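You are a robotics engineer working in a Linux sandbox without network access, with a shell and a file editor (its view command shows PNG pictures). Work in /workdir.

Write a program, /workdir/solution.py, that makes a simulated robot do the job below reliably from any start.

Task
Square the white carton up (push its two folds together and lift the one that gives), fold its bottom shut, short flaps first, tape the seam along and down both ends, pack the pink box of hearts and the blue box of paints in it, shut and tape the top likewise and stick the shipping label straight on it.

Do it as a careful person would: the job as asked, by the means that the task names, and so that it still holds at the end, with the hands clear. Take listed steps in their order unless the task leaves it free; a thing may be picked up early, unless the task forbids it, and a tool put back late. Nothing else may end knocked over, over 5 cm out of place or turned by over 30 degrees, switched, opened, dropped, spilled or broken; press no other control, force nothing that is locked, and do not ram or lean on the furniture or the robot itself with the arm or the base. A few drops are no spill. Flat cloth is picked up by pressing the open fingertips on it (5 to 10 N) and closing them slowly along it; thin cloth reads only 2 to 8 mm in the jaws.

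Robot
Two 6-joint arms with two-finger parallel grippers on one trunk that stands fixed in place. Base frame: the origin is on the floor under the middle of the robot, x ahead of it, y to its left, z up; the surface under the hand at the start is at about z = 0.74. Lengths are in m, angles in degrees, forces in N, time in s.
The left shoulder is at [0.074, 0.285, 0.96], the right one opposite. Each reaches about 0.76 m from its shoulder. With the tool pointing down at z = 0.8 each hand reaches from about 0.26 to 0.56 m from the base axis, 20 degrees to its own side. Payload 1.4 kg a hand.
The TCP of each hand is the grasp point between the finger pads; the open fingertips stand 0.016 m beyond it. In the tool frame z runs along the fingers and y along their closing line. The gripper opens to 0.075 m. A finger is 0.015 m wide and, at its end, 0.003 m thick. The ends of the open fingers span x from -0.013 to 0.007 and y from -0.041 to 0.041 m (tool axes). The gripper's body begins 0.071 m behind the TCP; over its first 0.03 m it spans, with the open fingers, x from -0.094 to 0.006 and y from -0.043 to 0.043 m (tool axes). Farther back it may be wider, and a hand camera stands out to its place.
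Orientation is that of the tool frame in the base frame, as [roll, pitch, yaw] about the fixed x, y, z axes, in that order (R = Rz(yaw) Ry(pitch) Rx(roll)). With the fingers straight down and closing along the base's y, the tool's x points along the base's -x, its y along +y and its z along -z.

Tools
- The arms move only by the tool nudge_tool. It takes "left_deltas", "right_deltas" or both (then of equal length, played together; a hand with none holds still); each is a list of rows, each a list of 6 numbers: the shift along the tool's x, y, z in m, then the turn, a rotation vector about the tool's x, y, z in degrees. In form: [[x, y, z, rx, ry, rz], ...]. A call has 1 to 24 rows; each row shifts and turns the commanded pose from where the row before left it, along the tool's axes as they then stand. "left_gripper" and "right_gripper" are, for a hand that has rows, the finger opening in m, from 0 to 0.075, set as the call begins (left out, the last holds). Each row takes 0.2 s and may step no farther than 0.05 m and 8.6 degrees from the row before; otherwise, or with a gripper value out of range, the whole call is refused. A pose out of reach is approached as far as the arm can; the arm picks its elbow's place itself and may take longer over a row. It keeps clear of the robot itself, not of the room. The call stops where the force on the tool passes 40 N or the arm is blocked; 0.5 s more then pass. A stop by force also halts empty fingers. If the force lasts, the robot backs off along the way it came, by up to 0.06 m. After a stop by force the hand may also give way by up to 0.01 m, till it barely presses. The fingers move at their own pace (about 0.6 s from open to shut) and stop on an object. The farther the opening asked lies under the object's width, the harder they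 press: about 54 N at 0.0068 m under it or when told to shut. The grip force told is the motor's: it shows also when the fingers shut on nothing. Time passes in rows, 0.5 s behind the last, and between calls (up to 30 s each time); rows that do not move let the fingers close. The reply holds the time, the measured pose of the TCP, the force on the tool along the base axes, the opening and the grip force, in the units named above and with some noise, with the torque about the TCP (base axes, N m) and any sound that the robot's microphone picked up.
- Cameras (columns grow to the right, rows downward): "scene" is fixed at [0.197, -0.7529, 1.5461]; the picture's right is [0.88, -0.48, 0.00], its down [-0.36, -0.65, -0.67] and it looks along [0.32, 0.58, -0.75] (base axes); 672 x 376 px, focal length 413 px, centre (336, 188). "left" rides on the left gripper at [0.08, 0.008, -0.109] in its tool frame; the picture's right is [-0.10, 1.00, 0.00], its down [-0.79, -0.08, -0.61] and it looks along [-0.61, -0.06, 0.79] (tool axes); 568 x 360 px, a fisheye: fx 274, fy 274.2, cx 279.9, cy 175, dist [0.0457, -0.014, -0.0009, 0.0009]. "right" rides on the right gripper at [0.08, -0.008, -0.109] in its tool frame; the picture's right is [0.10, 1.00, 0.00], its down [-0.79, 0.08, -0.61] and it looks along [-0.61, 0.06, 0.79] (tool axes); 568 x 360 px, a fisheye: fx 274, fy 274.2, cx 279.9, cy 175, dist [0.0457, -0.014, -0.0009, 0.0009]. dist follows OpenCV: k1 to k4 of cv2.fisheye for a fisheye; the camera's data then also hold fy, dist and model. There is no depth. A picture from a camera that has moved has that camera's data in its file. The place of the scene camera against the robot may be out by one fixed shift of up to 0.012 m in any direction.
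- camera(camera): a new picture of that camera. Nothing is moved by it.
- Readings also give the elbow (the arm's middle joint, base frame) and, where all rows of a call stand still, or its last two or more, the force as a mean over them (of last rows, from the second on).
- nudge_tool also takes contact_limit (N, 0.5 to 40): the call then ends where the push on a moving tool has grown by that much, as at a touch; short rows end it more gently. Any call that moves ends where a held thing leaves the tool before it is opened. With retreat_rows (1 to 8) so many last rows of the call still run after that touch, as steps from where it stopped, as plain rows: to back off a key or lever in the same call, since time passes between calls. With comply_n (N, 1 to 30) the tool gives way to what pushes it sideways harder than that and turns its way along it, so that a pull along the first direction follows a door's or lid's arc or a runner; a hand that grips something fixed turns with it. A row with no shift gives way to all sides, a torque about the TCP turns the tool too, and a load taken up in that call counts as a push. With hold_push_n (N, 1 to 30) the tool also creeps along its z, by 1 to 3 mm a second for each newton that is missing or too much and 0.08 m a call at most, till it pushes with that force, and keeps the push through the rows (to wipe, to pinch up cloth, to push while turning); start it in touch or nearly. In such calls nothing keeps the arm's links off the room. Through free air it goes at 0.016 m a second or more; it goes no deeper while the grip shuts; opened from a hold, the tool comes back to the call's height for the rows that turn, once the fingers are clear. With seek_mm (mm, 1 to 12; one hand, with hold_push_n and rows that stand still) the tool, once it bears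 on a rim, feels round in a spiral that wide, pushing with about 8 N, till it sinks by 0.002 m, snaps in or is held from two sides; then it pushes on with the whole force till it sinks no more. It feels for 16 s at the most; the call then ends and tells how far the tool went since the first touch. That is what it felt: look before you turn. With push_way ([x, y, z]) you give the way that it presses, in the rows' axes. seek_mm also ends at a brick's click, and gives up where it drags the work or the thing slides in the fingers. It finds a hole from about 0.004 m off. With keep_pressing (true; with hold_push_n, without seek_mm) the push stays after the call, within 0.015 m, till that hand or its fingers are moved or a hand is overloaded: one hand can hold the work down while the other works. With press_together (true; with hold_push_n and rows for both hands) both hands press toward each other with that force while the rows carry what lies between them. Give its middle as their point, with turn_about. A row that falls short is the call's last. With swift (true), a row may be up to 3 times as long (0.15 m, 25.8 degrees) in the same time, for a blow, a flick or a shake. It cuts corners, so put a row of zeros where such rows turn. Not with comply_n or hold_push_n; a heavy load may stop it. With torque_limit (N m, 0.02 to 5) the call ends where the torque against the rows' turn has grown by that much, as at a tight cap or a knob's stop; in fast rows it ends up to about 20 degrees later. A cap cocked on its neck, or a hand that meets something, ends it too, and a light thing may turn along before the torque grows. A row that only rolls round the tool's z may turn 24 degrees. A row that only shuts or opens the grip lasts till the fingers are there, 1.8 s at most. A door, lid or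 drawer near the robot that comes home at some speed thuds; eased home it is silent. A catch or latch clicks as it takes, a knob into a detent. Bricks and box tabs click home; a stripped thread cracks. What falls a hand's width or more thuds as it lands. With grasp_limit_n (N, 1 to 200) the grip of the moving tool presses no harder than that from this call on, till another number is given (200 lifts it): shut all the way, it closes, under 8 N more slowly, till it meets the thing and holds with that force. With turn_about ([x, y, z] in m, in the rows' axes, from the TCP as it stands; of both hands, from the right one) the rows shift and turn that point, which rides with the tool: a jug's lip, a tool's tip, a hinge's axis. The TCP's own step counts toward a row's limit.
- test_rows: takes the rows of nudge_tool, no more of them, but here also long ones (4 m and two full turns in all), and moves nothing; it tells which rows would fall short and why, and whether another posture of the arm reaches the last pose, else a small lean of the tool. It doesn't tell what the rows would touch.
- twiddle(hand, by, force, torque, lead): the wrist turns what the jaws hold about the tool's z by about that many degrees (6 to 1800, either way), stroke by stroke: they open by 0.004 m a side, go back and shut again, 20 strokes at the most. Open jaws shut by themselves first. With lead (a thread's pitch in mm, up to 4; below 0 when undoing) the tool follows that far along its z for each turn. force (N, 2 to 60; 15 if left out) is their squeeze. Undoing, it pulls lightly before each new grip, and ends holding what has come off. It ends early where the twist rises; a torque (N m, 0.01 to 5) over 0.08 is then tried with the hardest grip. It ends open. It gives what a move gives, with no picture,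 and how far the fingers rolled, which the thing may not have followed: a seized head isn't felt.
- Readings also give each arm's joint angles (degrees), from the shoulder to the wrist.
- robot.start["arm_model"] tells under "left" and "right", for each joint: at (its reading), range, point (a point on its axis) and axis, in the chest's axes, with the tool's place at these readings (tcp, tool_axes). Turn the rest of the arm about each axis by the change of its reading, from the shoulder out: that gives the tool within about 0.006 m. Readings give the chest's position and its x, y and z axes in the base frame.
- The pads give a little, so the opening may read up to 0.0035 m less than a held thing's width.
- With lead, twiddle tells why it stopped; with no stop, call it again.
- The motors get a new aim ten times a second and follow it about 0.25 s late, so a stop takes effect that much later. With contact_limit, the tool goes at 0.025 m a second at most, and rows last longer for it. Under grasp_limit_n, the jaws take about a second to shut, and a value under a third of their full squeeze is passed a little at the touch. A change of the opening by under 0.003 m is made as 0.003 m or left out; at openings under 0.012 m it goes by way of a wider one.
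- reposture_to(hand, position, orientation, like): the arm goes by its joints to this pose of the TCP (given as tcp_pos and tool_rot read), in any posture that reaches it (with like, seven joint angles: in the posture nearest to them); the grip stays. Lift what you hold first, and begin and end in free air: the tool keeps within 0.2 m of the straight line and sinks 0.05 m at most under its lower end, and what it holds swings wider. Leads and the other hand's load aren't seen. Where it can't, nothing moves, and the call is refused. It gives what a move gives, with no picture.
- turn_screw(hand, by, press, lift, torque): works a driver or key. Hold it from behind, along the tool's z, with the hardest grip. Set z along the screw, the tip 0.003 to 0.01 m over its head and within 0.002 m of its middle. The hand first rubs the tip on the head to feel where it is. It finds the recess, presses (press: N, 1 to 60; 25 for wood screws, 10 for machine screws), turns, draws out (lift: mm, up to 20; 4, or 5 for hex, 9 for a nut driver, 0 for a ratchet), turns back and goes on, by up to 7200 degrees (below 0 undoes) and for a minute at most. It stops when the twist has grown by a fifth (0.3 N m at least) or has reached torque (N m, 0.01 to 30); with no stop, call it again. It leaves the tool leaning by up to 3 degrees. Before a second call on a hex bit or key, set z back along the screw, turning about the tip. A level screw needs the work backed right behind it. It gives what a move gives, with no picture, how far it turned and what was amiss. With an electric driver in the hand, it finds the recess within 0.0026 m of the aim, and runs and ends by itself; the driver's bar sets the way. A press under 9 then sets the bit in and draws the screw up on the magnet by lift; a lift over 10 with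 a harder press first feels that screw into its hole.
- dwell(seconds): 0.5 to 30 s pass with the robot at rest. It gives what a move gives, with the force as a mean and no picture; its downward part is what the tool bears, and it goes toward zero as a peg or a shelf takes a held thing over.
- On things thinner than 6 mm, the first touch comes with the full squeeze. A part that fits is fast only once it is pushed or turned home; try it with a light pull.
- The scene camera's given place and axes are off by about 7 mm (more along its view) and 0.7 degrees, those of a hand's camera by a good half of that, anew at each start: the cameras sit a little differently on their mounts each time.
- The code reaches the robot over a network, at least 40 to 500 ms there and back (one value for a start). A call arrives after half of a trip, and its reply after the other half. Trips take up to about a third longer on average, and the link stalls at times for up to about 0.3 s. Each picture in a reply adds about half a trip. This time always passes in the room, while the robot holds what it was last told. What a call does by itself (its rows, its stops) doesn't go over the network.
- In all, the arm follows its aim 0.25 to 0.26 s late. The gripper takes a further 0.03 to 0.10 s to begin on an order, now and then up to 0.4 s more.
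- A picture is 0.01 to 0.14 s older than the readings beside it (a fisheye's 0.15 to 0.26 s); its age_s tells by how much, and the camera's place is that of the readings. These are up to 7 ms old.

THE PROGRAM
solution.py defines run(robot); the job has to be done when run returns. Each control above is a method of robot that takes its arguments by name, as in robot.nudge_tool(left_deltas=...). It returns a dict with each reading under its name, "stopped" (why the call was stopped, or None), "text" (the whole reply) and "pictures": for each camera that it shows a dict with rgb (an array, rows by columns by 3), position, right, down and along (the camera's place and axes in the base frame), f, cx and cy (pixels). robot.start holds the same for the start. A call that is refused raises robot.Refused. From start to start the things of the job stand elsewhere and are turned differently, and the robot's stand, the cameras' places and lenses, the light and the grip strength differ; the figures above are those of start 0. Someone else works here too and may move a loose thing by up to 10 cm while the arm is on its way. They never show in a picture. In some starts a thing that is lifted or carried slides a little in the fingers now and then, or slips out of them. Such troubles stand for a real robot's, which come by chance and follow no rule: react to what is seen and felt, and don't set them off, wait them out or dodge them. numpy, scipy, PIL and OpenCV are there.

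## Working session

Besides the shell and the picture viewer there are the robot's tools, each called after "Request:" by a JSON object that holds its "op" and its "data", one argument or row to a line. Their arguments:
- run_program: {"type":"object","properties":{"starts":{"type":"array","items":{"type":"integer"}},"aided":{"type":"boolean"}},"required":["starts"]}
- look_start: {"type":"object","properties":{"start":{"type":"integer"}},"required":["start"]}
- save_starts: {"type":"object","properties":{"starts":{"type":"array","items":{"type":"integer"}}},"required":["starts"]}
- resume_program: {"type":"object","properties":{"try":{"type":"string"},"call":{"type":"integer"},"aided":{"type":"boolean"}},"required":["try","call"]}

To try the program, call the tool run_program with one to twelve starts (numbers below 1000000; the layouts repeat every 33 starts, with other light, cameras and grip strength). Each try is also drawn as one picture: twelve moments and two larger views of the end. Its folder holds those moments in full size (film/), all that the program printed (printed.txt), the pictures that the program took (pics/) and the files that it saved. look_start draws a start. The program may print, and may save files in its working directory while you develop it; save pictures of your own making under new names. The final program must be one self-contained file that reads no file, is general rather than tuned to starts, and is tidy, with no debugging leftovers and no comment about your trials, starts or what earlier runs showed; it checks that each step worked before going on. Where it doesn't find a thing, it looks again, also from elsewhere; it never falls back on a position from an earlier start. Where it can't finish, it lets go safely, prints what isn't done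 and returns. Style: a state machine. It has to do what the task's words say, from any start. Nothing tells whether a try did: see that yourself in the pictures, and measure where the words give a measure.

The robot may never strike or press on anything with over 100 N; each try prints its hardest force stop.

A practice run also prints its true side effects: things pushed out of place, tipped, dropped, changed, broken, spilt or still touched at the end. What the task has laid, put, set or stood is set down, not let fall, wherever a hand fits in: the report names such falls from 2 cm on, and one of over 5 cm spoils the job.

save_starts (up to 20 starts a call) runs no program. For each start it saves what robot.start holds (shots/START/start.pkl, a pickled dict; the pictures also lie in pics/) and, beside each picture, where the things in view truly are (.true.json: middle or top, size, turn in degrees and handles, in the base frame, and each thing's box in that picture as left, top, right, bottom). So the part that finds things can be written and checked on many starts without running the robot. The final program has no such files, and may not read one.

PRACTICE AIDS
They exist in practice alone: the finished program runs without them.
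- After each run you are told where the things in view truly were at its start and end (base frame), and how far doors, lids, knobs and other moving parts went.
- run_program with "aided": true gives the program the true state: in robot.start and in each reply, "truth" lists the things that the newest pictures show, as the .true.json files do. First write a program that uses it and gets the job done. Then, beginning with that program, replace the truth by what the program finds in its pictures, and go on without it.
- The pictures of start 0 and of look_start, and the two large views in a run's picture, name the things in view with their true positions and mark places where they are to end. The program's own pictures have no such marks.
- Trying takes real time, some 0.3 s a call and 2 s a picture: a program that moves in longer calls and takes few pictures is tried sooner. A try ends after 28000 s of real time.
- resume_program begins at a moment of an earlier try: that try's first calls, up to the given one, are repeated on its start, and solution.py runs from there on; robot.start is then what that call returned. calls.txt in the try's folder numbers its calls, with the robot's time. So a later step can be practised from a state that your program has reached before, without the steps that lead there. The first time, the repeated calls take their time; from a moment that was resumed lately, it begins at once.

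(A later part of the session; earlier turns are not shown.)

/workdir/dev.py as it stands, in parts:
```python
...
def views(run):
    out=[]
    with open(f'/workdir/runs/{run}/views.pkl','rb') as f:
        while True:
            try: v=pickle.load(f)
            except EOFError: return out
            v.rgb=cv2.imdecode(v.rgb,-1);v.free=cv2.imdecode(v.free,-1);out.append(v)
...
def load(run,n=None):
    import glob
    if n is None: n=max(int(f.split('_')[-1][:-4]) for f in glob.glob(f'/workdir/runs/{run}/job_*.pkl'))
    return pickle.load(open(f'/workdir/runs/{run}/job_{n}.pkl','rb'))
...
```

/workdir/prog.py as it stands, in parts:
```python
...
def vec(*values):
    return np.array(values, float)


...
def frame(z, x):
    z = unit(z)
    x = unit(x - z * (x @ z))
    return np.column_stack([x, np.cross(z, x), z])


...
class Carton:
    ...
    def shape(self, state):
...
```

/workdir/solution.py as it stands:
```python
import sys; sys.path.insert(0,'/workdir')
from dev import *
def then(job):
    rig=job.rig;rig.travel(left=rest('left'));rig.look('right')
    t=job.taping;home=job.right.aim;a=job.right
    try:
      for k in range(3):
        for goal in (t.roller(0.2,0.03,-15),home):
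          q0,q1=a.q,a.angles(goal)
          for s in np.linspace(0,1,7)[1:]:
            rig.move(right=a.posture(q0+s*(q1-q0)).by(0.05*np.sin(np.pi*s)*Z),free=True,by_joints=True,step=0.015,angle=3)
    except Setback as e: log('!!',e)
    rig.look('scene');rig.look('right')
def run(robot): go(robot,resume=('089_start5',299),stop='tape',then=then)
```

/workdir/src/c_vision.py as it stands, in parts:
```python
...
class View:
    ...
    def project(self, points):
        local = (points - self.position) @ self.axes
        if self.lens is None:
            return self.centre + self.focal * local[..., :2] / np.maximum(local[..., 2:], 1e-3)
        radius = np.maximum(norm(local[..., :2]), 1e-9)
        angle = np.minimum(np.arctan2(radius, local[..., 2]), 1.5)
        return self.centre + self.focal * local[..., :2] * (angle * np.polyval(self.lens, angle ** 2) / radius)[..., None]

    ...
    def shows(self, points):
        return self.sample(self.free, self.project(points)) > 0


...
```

```bash
cd /workdir && cut -c1-260 runs/091_start5/log.txt | sed 's/ B[Wb]=.*t90//; s/then:[0-9]* r//'
```

```text
== #299 0s tape
#300 546s then:4 l e[-1 0 -1] 0d F[0 0 0] R2 g75
#301 pic right then:4
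#302 549s  e[-3 2 -4] 1d F[0 0 1] R5 g22 H[50 -13 3][-44 4 7]
#303 552s  e[-3 3 -6] 1d F[0 0 1] R5 g22 H[48 -13 5][-46 4 7]
#304 554s  e[-2 1 -4] 1d F[1 0 -1] R5 g22 H[47 -14 10][-48 3 6]
#305 557s  e[-2 0 -4] 1d F[1 0 0] R5 g22 L42/6 H[45 -16 10][-49 1 6]
#306 560s  e[-1 0 -3] 1d F[3 0 0] R5 g22 L45/7 H[45 -18 11][-49 0 7]
#307 562s  e[-1 -1 -1] 1d F[5 0 0] R5 g22 L46/8 H[46 -20 11][-47 -1 7]
#308 565s  e[-1 2 0] 0d F[-2 0 0] R6 g22 L43/4 H[46 -14 11][-48 4 7]
#309 568s  e[0 2 0] 0d F[-1 0 0] R7 g22 H[47 -13 10][-47 5 6]
#310 571s  e[0 3 0] 0d F[-1 0 0] R8 g22 H[49 -12 8][-46 5 5]
#311 573s  e[0 3 0] 0d F[0 0 0] R6 g22 H[50 -11 7][-43 6 4]
#312 576s  e[0 3 3] 0d F[0 0 -1] R6 g22 H[53 -12 5][-40 5 3]
#313 578s  e[0 3 2] 1d F[0 0 -1] R6 g22 H[54 -13 4][-40 5 2]
#314 581s  e[-3 3 -4] 1d F[0 0 1] R7 g22 H[50 -13 8][-44 4 5]
#315 584s  e[-3 2 -5] 1d F[0 0 0] R5 g22 H[48 -13 9][-45 3 5]
#316 586s  e[-2 1 -5] 1d F[1 0 0] R4 g22 H[46 -14 10][-47 3 6]
#317 589s  e[-1 0 -5] 1d F[1 0 0] R4 g22 L43/6 H[45 -16 10][-49 2 6]
#318 592s  e[-1 1 -4] 1d F[3 -1 0] R5 g22 L46/7 H[45 -17 11][-48 0 7]
#319 594s  e[-1 -1 -2] 1d F[7 0 0] R3 g22 L48/7 H[46 -20 11][-48 -1 7]
#320 597s  e[0 1 0] 0d F[0 0 0] R7 g22 L43/4 H[46 -15 10][-47 3 6]
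#321 600s  e[-1 1 0] 0d F[0 0 0] R7 g22 H[47 -13 10][-46 4 6]
#322 602s  e[1 2 1] 0d F[0 0 0] R7 g22 H[48 -12 9][-45 5 5]
#323 605s  e[-1 2 1] 1d F[0 0 -1] R8 g22 H[50 -11 7][-43 6 4]
#324 608s  e[1 2 2] 0d F[0 0 0] R6 g22 H[53 -12 6][-41 6 3]
#325 610s  e[0 2 3] 1d F[0 0 -1] R7 g22 H[54 -12 5][-39 5 3]
#326 613s  e[-3 1 -4] 1d F[0 0 1] R5 g22 H[50 -13 7][-43 4 5]
#327 616s  e[-2 1 -5] 1d F[0 0 1] R5 g22 H[48 -13 8][-46 4 5]
#328 618s  e[-1 0 -4] 1d F[1 0 0] R5 g22 H[46 -14 10][-47 3 6]
#329 621s  e[-3 1 -4] 1d F[2 0 0] R5 g22 L42/6 H[45 -16 11][-48 1 7]
#330 624s  e[0 -1 -3] 1d F[2 0 0] R4 g22 L46/7 H[45 -17 11][-48 0 7]
#331 626s  e[-1 -1 -1] 1d F[4 0 1] R5 g22 L47/8 H[46 -19 11][-48 -1 7]
#332 629s  e[-1 0 0] 0d F[0 0 0] R7 g22 L43/4 H[46 -15 11][-47 4 6]
#333 632s  e[0 1 0] 0d F[0 0 0] R7 g22 H[46 -13 10][-46 5 6]
#334 634s  e[1 2 1] 1d F[-1 0 0] R7 g22 H[48 -12 9][-46 6 5]
#335 637s  e[0 2 1] 1d F[0 0 -1] R8 g22 H[50 -12 7][-43 6 4]
#336 640s  e[0 2 3] 0d F[0 0 -1] R6 g22 H[53 -12 6][-41 6 3]
#337 642s  e[12 7 21] 5d F[0 -1 -4] R0 g0 H[64 56 64][-4 122 75] >> ['stopped in row 7 (right hand): the held thing left the tool; the commanded pose is now the measured one']
!! the gun slipped out of the hand
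#338 pic scene then:13
#339 pic right then:13
```

```bash
cd /workdir
cat src/d_fitting.py; sed -n 1,75p src/c_vision.py; python3 - <<'E'
from dev import *
V=views('089_start5');V=[v for v in V if v.n>351]
g=vec(0.55,-0.705,0.79);T=[]
for v in V:
    p=v.project(g[None])[0]
    if 40<p[0]<v.rgb.shape[1]-40 and 30<p[1]<v.rgb.shape[0]-30 and v.shows(g[None])[0]:
        M=np.float32([[2,0,160-2*p[0]],[0,2,130-2*p[1]]]);T.append(cv2.warpAffine(v.rgb,M,(320,260)))
print(len(V),len(T));T=(T+[T[0]*0]*8)[:8]
cv2.imwrite('v/a.png',np.vstack([np.hstack(T[:4]),np.hstack(T[4:])])[...,::-1])
E
```

```text
# ---------------------------------------------------------------- fitting shapes to pictures

# For each colour, mixes of red, green and blue of which one is higher on the thing than round it.
CONTRAST = {'white': [(-0.6, 0, 1.2)], 'red': [(0.6, -1.2, 0.6)], 'blue': [(-0.6, 0, 0.6)],
            'card': [(-0.6, 0, 1.2), (0.2, 0.3, 0), (-0.15, -0.2, 0)]}


def likeness(view, colour):
    """How much each pixel looks like a colour, from 0 to 1."""
    red, green, blue = np.moveaxis(cv2.GaussianBlur(view.rgb.astype(np.float32), (0, 0), 0.7) + 6, -1, 0)
    warm, cool = np.log(red / green), np.log(blue / green)

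    def over(value, limit, width):
        return np.clip((value - limit) / width + 0.5, 0, 1)

    grey = over(0.15, np.maximum(np.abs(warm), np.abs(cool)), 0.08) * over(0.2, warm - cool, 0.1)
    rosy = over(warm + cool, 0.22, 0.15) * over(warm, 0.1, 0.1) * over(red, 60, 20)
    sky = over(cool - warm, 0.5, 0.2) * over(blue, 60, 20)
    return {'white': grey * over(green, 95, 30), 'red': rosy, 'blue': sky,
            'dark': over(100, np.maximum(red, green), 30) * over(0.3, np.abs(warm - cool), 0.2),
            'wood': over(warm - cool, 0.24, 0.1) * over(-0.1, cool, 0.08) * over(warm, 0.03, 0.06)}[colour]


def fused(views, image, points):
    """The mean of an image of each view at points, over the views that show them, and the weight of that mean."""
    total, weight = np.zeros((2, *points.shape[:-1]), np.float32)
    for view in views:
        pixels = view.project(points)
        shown = view.sample(view.free, pixels) * np.float32(unit(view.position - points)[..., 2] ** 2)
        total += shown * view.sample(image(view), pixels)
        weight += shown
    return total / np.maximum(weight, 1e-3), weight


def search(views, layers, reach, allowed, bearings=range(0, 180, 5)):
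    """The place (x, y, bearing) on the table where all layers of a pattern show best.

    A layer is a colour, a height, and a function that tells where (along, across) the colour is to be (above 0)
    and not to be (below 0).
    """
    step = 0.003
    grid, rim = table_grid(0, step), int(reach / step)
    rows, columns = np.nonzero(allowed(grid))
    grid = grid[max(rows.min() - rim, 0):rows.max() + rim, max(columns.min() - rim, 0):columns.max() + rim]
    barred = ~allowed(grid)
    seen = [fused(views, lambda view: likeness(view, colour), grid + z * Z) for colour, z, _ in layers]
    offsets = step * np.arange(-rim, rim + 1)
    patch, best = np.stack(np.meshgrid(offsets, offsets), -1), (-np.inf, None)
    for bearing in bearings:
        along, across = np.moveaxis(patch @ turn(Z, bearing)[:2, :2], -1, 0)
        score = 1
        for (share, weight), (_, _, pattern) in zip(seen, layers):
            sign = np.sign(np.float32(pattern(along, across)))
            kernel = sign / np.float32(np.where(sign > 0, (sign > 0).sum(), max((sign < 0).sum(), 1)))
            image = 0.3 + (share - 0.3) * np.minimum(weight * 5, 1)
            score = score * np.maximum(cv2.filter2D(image, -1, kernel), 0)
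        score[barred] = -1
        if score.max() > best[0]:
            best = score.max(), vec(*grid.reshape(-1, 3)[score.argmax(), :2], bearing)
    return best[1]


def within(along, across, length, width):
    return (np.abs(along) < length / 2) & (np.abs(across) < width / 2)


def rectangle(length, width, rim=0.016):
    return lambda along, across: (2.0 * within(along, across, length, width)
                                  - within(along, across, length + 2 * rim, width + 2 * rim))


def quad(middle, half_side, rise):
    return [middle - half_side, middle + half_side, middle + half_side + rise, middle - half_side + rise]


def box_faces(low, high):
    corners = np.array(list(product(*zip(low, high))), float)
    return corners[[[0, 1, 3, 2], [4, 5, 7, 6], [0, 1, 5, 4], [2, 3, 7, 6], [0, 2, 6, 4], [1, 3, 7, 5]]]


def disc_faces(middle, radius):
    rim = middle + radius * np.array([heading(angle) for angle in range(0, 390, 15)])
    return np.array([[middle, *rim[k:k + 3]] for k in range(0, 24, 2)])


def posed(faces, place):
    return faces @ turn(Z, place[2]).T + at_height(place, 0)


def meets(faces, origin, rays):
    """How far along each ray the first of some four-cornered faces is met."""
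    sides = np.roll(faces, -1, 1) - faces
    normals = unit(np.cross(faces[:, 2] - faces[:, 0], faces[:, 3] - faces[:, 1]))
    inward = np.cross(normals[:, None], sides)
    with np.errstate(divide='ignore', invalid='ignore'):
        depth = ((faces[:, 0] - origin) * normals).sum(1) / (rays @ normals.T)
        depths_inside = ((origin - faces) * inward).sum(-1) + depth[..., None] * np.einsum('nc,fkc->nfk', rays, inward)
    return np.where((depths_inside >= -1e-9).all(-1) & (depth > 0), depth, np.inf).min(1)


def edge_points(faces, counts):
    edge = np.repeat(np.arange(len(counts)), counts)
    share = (np.arange(len(edge)) - np.repeat(np.cumsum(counts) - counts, counts) + 0.5) / counts[edge]
    starts, ends = faces.reshape(-1, 3)[edge], np.roll(faces, -1, 1).reshape(-1, 3)[edge]
    return starts + (ends - starts) * share[:, None], unit(ends - starts)


def outline_evidence(shape, state, spread, views, colour, reach):
    """Across each point of a shape's outline: how strong an edge shows, and how the state moves the point."""
    faces = shape(state)
    counts = np.ceil(norm(np.roll(faces, -1, 1) - faces).ravel() / 0.008).astype(int)
    points, tangents = edge_points(faces, counts)
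    moved = np.array([(edge_points(shape(state + 0.01 * change), counts)[0] - points) * 100
                      for change in np.diag(spread)])
    offsets = np.linspace(-reach, reach, 49)
    strengths, slopes = [], []
    for view in views:
        rays = points - view.position
        inward = unit(np.cross(rays, tangents))
        ahead, behind = (np.isfinite(meets(faces, view.position, unit(rays + side * inward)))
                         for side in (0.0015, -0.0015))
        inward[behind] *= -1
        use = (ahead != behind) & view.shows(points) & view.shows(points - 0.004 * inward)
        if not use.any():
            continue
        span = np.maximum(reach / 20, 1.2 * norm(rays[use]) / view.focal[0])[:, None]
        image = cv2.GaussianBlur(np.float32(view.rgb), (0, 0), 0.7)
        inner, outer = (view.project(points[use, None] + inward[use, None] * (offsets + side * span)[..., None])
                        for side in (1, -1))
        change = view.sample(image, inner) - view.sample(image, outer)
        rise = np.maximum((change @ np.float32(CONTRAST[colour]).T).max(-1) - 3, 0)
        rise *= view.sample(view.free, inner) * view.sample(view.free, outer)
        strengths.append(rise / (rise + 20))
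        slopes.append((moved[:, use] * inward[use]).sum(-1).T)
    if not strengths:
        return np.zeros((0, len(offsets)), np.float32), np.zeros((0, len(state)))
    return np.float32(np.vstack(strengths)), np.vstack(slopes)


@dataclass
class Fit:
    """A shape's state, the share of its outline that shows there, and the doubt that is left in each number."""
    state: np.ndarray
    support: float
    doubt: np.ndarray


def fit(shape, guess, spread, views, colour):
    """Moves a shape, a function from a state to faces, until its outline lies on the pictures' edges."""
    random = np.random.default_rng(0)
    state, spread = vec(*guess), vec(*spread)
    for reach in (0.036, 0.018, 0.008, 0.005):
        strength, slopes = outline_evidence(shape, state, spread, views, colour, reach)
        if len(strength) < 12:
            return Fit(state, 0.0, spread)
        smooth = cv2.GaussianBlur(strength, (0, 1), 2.0 if reach > 0.01 else 3.0)
        rows, steps = np.arange(len(smooth)), slopes * 24 / reach
        covariance = np.linalg.inv(steps.T @ steps / len(steps) / 8 ** 2 + np.eye(len(state)))
        change = np.zeros(len(state))
        for _ in range(9):
            tries = random.multivariate_normal(change, covariance, 300, method='eigh')
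            tries[0] = change
            places = np.clip(24 + tries @ steps.T, 0, 47.99)
            cells, part = places.astype(int), places % 1
            score = (smooth[rows, cells] * (1 - part) + smooth[rows, cells + 1] * part).sum(1)
            score -= 0.5 * norm(tries + (state - guess) / spread) ** 2
            elite = tries[np.argsort(-score)[:25]]
            change, covariance = elite[:5].mean(0), 0.25 * covariance + 0.75 * np.atleast_2d(np.cov(elite.T))
        state = state + change * spread
    found = cv2.dilate(strength, np.ones((1, 15)))[rows, np.clip(24 + steps @ change, 0, 48).astype(int)] > 0.35
    information = slopes[found].T @ slopes[found] / 0.004 ** 2 + np.eye(len(state))
    return Fit(state, found.mean(), spread * np.sqrt(np.diag(np.linalg.inv(information))))


# ---------------------------------------------------------------- pictures and calibration

def camera_axes(picture):
    return frame(vec(*picture['along']), vec(*picture['right']))


class View:
    """A picture, its camera, and the spheres of the arms that may hide things in it."""

    def __init__(self, camera, picture, arms):
        self.camera, self.rgb, self.arms = camera, np.ascontiguousarray(picture['rgb']), arms
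        self.position, self.axes = vec(*picture['position']), camera_axes(picture)
        self.focal = vec(picture['f'], picture.get('fy', picture['f']))
        self.centre = vec(picture['cx'], picture['cy'])
        self.lens = np.r_[picture['dist'][::-1], 1] if picture.get('model') == 'fisheye' else None
        self.size = vec(*self.rgb.shape[1::-1])
        self.read = self.q = None
        self.free = self.free_pixels()

    def project(self, points):
        local = (points - self.position) @ self.axes
        if self.lens is None:
            return self.centre + self.focal * local[..., :2] / np.maximum(local[..., 2:], 1e-3)
        radius = np.maximum(norm(local[..., :2]), 1e-9)
        angle = np.minimum(np.arctan2(radius, local[..., 2]), 1.5)
        return self.centre + self.focal * local[..., :2] * (angle * np.polyval(self.lens, angle ** 2) / radius)[..., None]

    def local_rays(self, pixels):
        flat = (pixels - self.centre) / self.focal
        if self.lens is None:
            return unit(np.concatenate([flat, np.ones_like(flat[..., :1])], -1))
        radius = angle = norm(flat)[..., None]
        for _ in range(6):
            angle = radius / np.polyval(self.lens, angle ** 2)
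        return np.concatenate([unit(flat) * np.sin(angle), np.cos(angle)], -1)

    def on_plane(self, pixels, z):
        rays = self.local_rays(pixels) @ self.axes.T
        return self.position + rays * (z - self.position[2]) / np.minimum(rays[..., 2:], -1e-3)

    def free_pixels(self):
        """A mask of the pixels that show neither the arms nor the rim of the lens."""
        width, height = self.size.astype(int)
        pixels = np.stack(np.meshgrid(np.arange(1.5, width, 4), np.arange(1.5, height, 4)), -1)
        rays = self.local_rays(pixels)
        middles = (self.arms[:, :3] - self.position) @ self.axes
        apart = norm(middles) > 0.045
        middles, radii = middles[apart], self.arms[apart, 3] + 0.002 + 0.006 * (norm(middles[apart]) > 0.25)
        along = rays @ middles.T
        hidden = ((along > 0) & (norm(middles) ** 2 - along ** 2 < radii ** 2)).any(-1)
        if self.lens is not None:
            hidden |= rays[..., 2] < cos(60)
        return cv2.resize((~hidden).astype(np.uint8), (width, height), interpolation=cv2.INTER_NEAREST)

    def sample(self, image, pixels):
        """Values of an image of this view at pixels of any shape; 0 outside of it."""
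        flat = pixels.reshape(-1, 2).astype(np.float32)
        padded = np.pad(flat, ((0, -len(flat) % 256), (0, 0))).reshape(-1, 256, 2)
        values = cv2.remap(image, padded, None, cv2.INTER_LINEAR).reshape(-1, *image.shape[2:])
        return values[:len(flat)].reshape(*pixels.shape[:-1], *image.shape[2:])

    def shows(self, points):
        return self.sample(self.free, self.project(points)) > 0


def table_grid(z, step):
    return np.stack([*np.meshgrid(np.arange(0.1, 0.9, step), np.arange(-0.8, 0.6, step)), ], -1) @ [X, Y] + z * Z


def features(view):
    """Pixels and descriptors of marks, found in the picture as it is and as seen from straight above."""
    sift = cv2.SIFT_create(900, contrastThreshold=0.012, enable_precise_upscale=True)
    grey = cv2.cvtColor(view.rgb, cv2.COLOR_RGB2GRAY)
21 9
```

View /workdir/v/a.png

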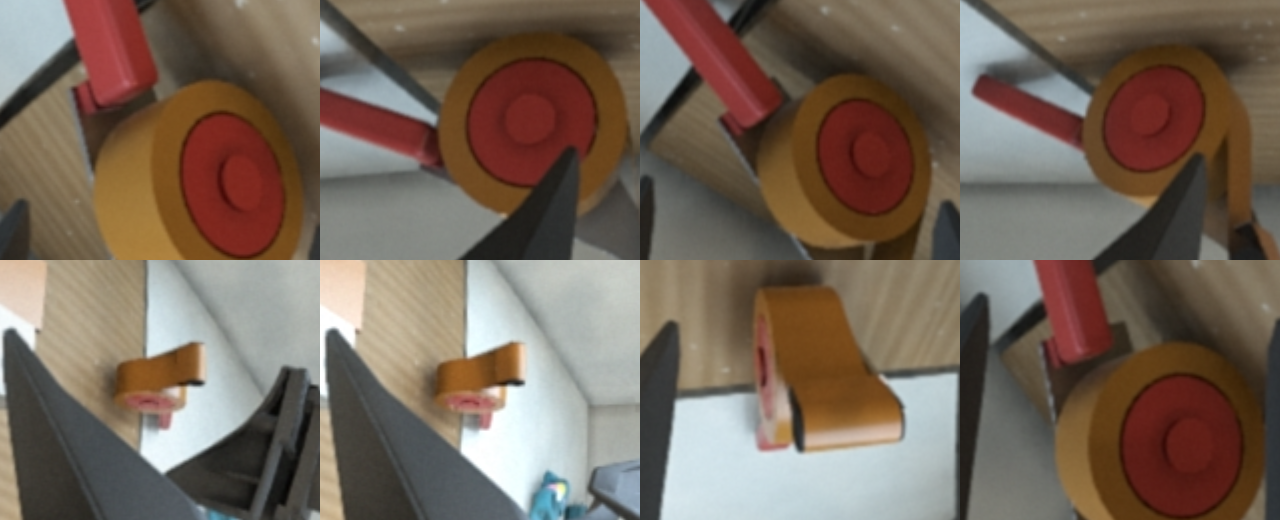

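```bash
cd /workdir && ./lt 676 700 089_start0 | cut -c1-150 | sed 's/ e\[/ e[/; s/ |.*t90//'| tail -16; echo; ./lt 88 110 089_start1 | cut -c1-125 | tail -15;  echo; ./lt 628 650 089_start1 | cut -c1-120
```

```text
#687 dab:2206 r e[-2 0 2] 1d F[1 0 -6] R11 g36 |475 -141 792 y-93 L377 -137 852 y178 t0 z[0.845,0.859]
#688 lay:2219 r e[-1 0 0] 0d F[0 0 0] R1 g36 |475 -141 792 y-93 L377 -137 852 y178 t0 z[0.845,0.859]
#689 dab:2205 r e[0 -1 0] 0d F[0 0 1] R4 g36 G36/34/45/43 |475 -141 792 y-93 L377 -137 852 y178 t0 z[0.845,0.859]
#690 dab:2206 r e[-3 -2 2] 1d F[1 0 -7] R10 g36 G32/21/40/31 |475 -141 792 y-93 L377 -137 852 y178 t0 z[0.845,0.859]
#691 lay:2221 l e[0 -2 -1] 1d F[0 3 0] R1 g12 G27/15/27/16 |475 -141 792 y-93 L377 -136 849 y178 t0 z[0.845,0.854]
#692 lay:2222 l e[-1 1 -8] 1d F[0 2 1] R5 g12 G42/32/38/31 |475 -141 792 y-93 L377 -135 846 y178 t0 z[0.845,0.847]
#693 lay:2223 l e[1 1 -5] 1d F[0 2 1] R3 g12 |475 -141 792 y-93 L377 -135 846 y178 t0 z[0.845,0.847]
#694 lay:2224 r e[1 -1 0] 0d F[0 0 0] R2 g36 |475 -141 792 y-93 L377 -135 846 y178 t0 z[0.845,0.847]
#695 lay:2225 l e[-3 0 -1] 1d F[0 0 0] R2 g12 |475 -141 792 y-93 L377 -135 846 y178 t0 z[0.845,0.847]
#696 dab:2205 r e[0 0 1] 0d F[0 0 0] R3 g36 |475 -141 792 y-93 L377 -135 846 y178 t0 z[0.845,0.847]
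#697 dab:2206 r e[-3 -2 2] 1d F[1 0 -7] R12 g36 |475 -141 792 y-93 L377 -135 846 y178 t0 z[0.845,0.847]
#698 smooth:2229 r e[-1 -1 0] 0d F[0 0 0] R2 g36 |475 -141 792 y-93 L377 -135 846 y178 t0 z[0.845,0.847]
#699 dab:2205 r e[0 -1 1] 0d F[0 0 0] R4 g36 |475 -141 792 y-93 L377 -135 846 y178 t0 z[0.845,0.847]
#700 dab:2206 r e[-2 -2 3] 1d F[0 0 4] R4 g36 |475 -141 792 y-93 L377 -135 846 y178 t0 z[0.845,0.847] >> ['stopped in row 4 (right hand): the force on
!! SETBACK Setback stopped in row 4 (right hand): the force on the tool passed its limit at 40 N (the readings are from after the stop); the commanded
== #700 1308s recover

#95 lift_fold:1798 l e[-1 -1 0] 0d F[1 -4 -1] R6 g0 r e[-1 11 -1] 1d F[-1 8 0] R10 g60 BW=178 |423 20 742 y-86 t0
#96 lift_fold:1804 l e[-1 0 -1] 0d F[1 -7 -1] R8 g0 r e[0 0 -1] 0d F[-1 10 -1] R11 g60 L55/9 BW=178 |423 20 744 y-86 t1
#97 lift_fold:1804 l e[-2 0 -1] 1d F[1 -11 -1] R13 g0 r e[0 -1 -1] 0d F[-1 14 0] R14 g60 L73/13 BW=178 |423 20 745 y-86 t2
#98 lift_fold:1804 l e[-2 1 -2] 1d F[2 -15 0] R15 g0 L54/12 r e[1 -2 -2] 0d F[-2 15 -1] R17 g60 L83/16 BW=178 |423 20 746 y-8
#99 lift_fold:1804 l e[0 0 -1] 0d F[2 -15 0] R16 g0 L62/12 r e[1 -3 -3] 1d F[-2 15 -2] R15 g60 L83/16 BW=178 |424 20 749 y-86
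#100 lift_fold:1804 l e[-4 -42 22] 10d F[1 -1 0] R2 g0 r e[-21 77 12] 16d F[0 -1 3] R1 g60 BW=178 |429 -10 742 y-83 t0
#101 lift_fold:1804 l e[4 -11 3] 2d F[0 2 1] R1 g0 r e[-7 43 -13] 4d F[0 0 1] R2 g60 BW=178 |429 -10 742 y-83 t0
#102 lift_fold:1804 l e[4 3 -1] 1d F[-1 4 0] R4 g0 r e[0 3 -19] 3d F[0 0 1] R1 g60 BW=178 |429 -10 742 y-83 t0
#103 lift_fold:1804 l e[3 3 -1] 1d F[-1 7 0] R4 g0 r e[4 -11 -19] 5d F[0 0 1] R1 g60 BW=178 |429 -10 742 y-83 t0
#104 lift_fold:1804 l e[3 3 -1] 1d F[-1 6 -1] R4 g0 r e[6 -15 -17] 5d F[0 0 2] R3 g60 BW=178 |429 -10 742 y-83 t0
#105 lift_fold:1807 l e[-1 -1 0] 0d F[0 1 1] R2 g0 r e[2 0 0] 0d F[0 0 1] R2 g60 BW=178 |429 -10 742 y-83 t0
#106 lift_fold:1809 l e[-2 0 -1] 0d F[0 0 1] R3 g0 BW=178 |429 -10 742 y-83 t0
   fit card slr s0.35 [432,-3,-81,24,0,0,0,0] +- [0.7,0.8,0.4,0.2]
   fit card slr s0.93 [430,-3,-83,5,0,0,0,0] +- [0.6,0.5,0.2,0.2]
== #109 166s square_up

#628 r e[-1 -4 -4] 0d F[-1 5 1] R9 g22 L58/8 |518 -101 792 y-88 >> ['heard: rip']
#629 r e[0 1 1] 0d F[-1 1 0] R7 g22 L49/4 |518 -101 792 y-88
#630 r e[5 3 8] 2d F[-2 -1 1] R7 g22 L53/5 |518 -101 792 y-88
#631 r e[-3 8 3] 2d F[1 0 -1] R5 g22 |518 -101 792 y-88
#632 r e[-6 -1 -7] 2d F[1 0 -10] R8 g22 L64/6 |518 -101 792 y-88 >> ['heard: rip']
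#633 r e[2 0 -6] 0d F[-1 0 -9] R9 g22 L61/8 |518 -101 792 y-88 >> ['heard: rip']
#634 along_seam:2097 l e[0 2 -8] 1d F[0 0 1] R4 g44 |518 -101 792 y-88
#635 along_seam:2098 l e[-1 -1 -1] 0d F[0 0 0] R2 g0 |518 -101 792 y-88
#636 r e[0 4 -6] 1d F[-2 0 -8] R6 g22 L62/9 |518 -101 792 y-88 >> ['heard: rip']
#637 r e[1 2 -5] 1d F[-1 0 -9] R6 g22 L44/6 |518 -101 792 y-88 >> ['heard: rip']
#638 r e[1 -2 -4] 0d F[-2 1 -9] R7 g22 |518 -101 792 y-88 >> ['heard: rip,rip']
#639 r e[-1 -1 -1] 0d F[-1 1 -10] R7 g22 |518 -101 792 y-88 >> ['heard: rip,rip']
#640 r e[0 3 2] 1d F[0 1 -6] R6 g22 |518 -101 792 y-88 >> ['heard: rip']
#641 r e[0 3 4] 1d F[0 0 -6] R6 g22 |518 -101 792 y-88
#643 down_left_wall:2104 l e[-3 1 -5] 1d F[0 1 1] R2 g0 |518 -100 792 y-88
#644 down_left_wall:2105 l e[0 1 -1] 0d F[0 0 0] R1 g0 |518 -100 792 y-88
#645 down_left_wall:2106 l e[-2 2 0] 1d F[0 -1 -5] R9 g0 L43/3 G41/45/34/39 |518 -100 792 y-88
#646 down_left_wall:2107 l e[1 0 2] 0d F[-1 2 -11] R11 g0 L79/8 G41/46/33/37 |518 -100 792 y-88
#647 r e[-2 3 -3] 1d F[0 -1 -4] R5 g22 G44/45/33/32 |518 -100 792 y-88
#648 r e[0 3 -8] 3d F[0 -1 -3] R6 g22 G46/45/33/33 |518 -100 792 y-88
#649 r e[-5 -6 12] 2d F[0 0 0] R9 g22 |518 -100 792 y-88
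#650 r e[-2 -3 6] 1d F[0 0 0] R8 g22 |518 -100 792 y-88
```

```bash
cd /workdir && ./lt 651 662 089_start1 | cut -c1-110; python3 - <<'E'
from dev import *
V=views('089_start1');T=[]
for a,b in((673,678),(749,758)):
  j,s,_=load('089_start1',b);c=j.scene.carton;g=c.rim-0.02*Z;R=[]
  for v in [v for v in V if a<v.n<=b][-3:]:
    p=v.project(g[None])[0];k=1.6 if v.camera!='scene' else 2.5
    M=np.float32([[k,0,210-k*p[0]],[0,k,150-k*p[1]]]);R.append(cv2.warpAffine(v.rgb,M,(420,300)))
  T.append(np.hstack(R))
cv2.imwrite('v/a.png',np.vstack(T)[...,::-1])
E
```

```text
#651 r e[1 -7 -9] 2d F[0 -3 0] R7 g22 |518 -101 792 y-88 >> ['heard: rip']
#652 r e[1 -8 -11] 1d F[0 -6 0] R14 g22 |518 -101 792 y-88 >> ['heard: rip']
#653 r e[1 -9 3] 1d F[0 -5 0] R3 g22 |518 -101 792 y-88
#654 r e[0 -8 6] 1d F[0 -5 0] R2 g22 |518 -101 792 y-88
#655 r e[1 -8 4] 0d F[0 -5 -1] R3 g22 |518 -101 792 y-88 >> ['heard: snap,rip']
#656 r e[0 1 1] 0d F[0 -1 0] R3 g22 |518 -101 792 y-88
#657 down_left_wall:2120 l e[-1 0 -10] 1d F[0 1 3] R2 g0 |517 -101 792 y-88
#659 down_left_wall:2121 l e[2 -2 -1] 0d F[-1 0 0] R3 g0 |517 -101 792 y-88
#660 cut:2127 r e[1 -1 -4] 1d F[-1 0 0] R7 g22 |518 -105 792 y-88
#661 cut:2130 r e[-2 -1 -8] 1d F[0 0 0] R6 g22 L41/3 |518 -105 792 y-88
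#662 cut:2130 r e[2 0 -7] 1d F[-1 0 1] R6 g22 L43/3 |518 -105 792 y-88 >> ['heard: snap']
```

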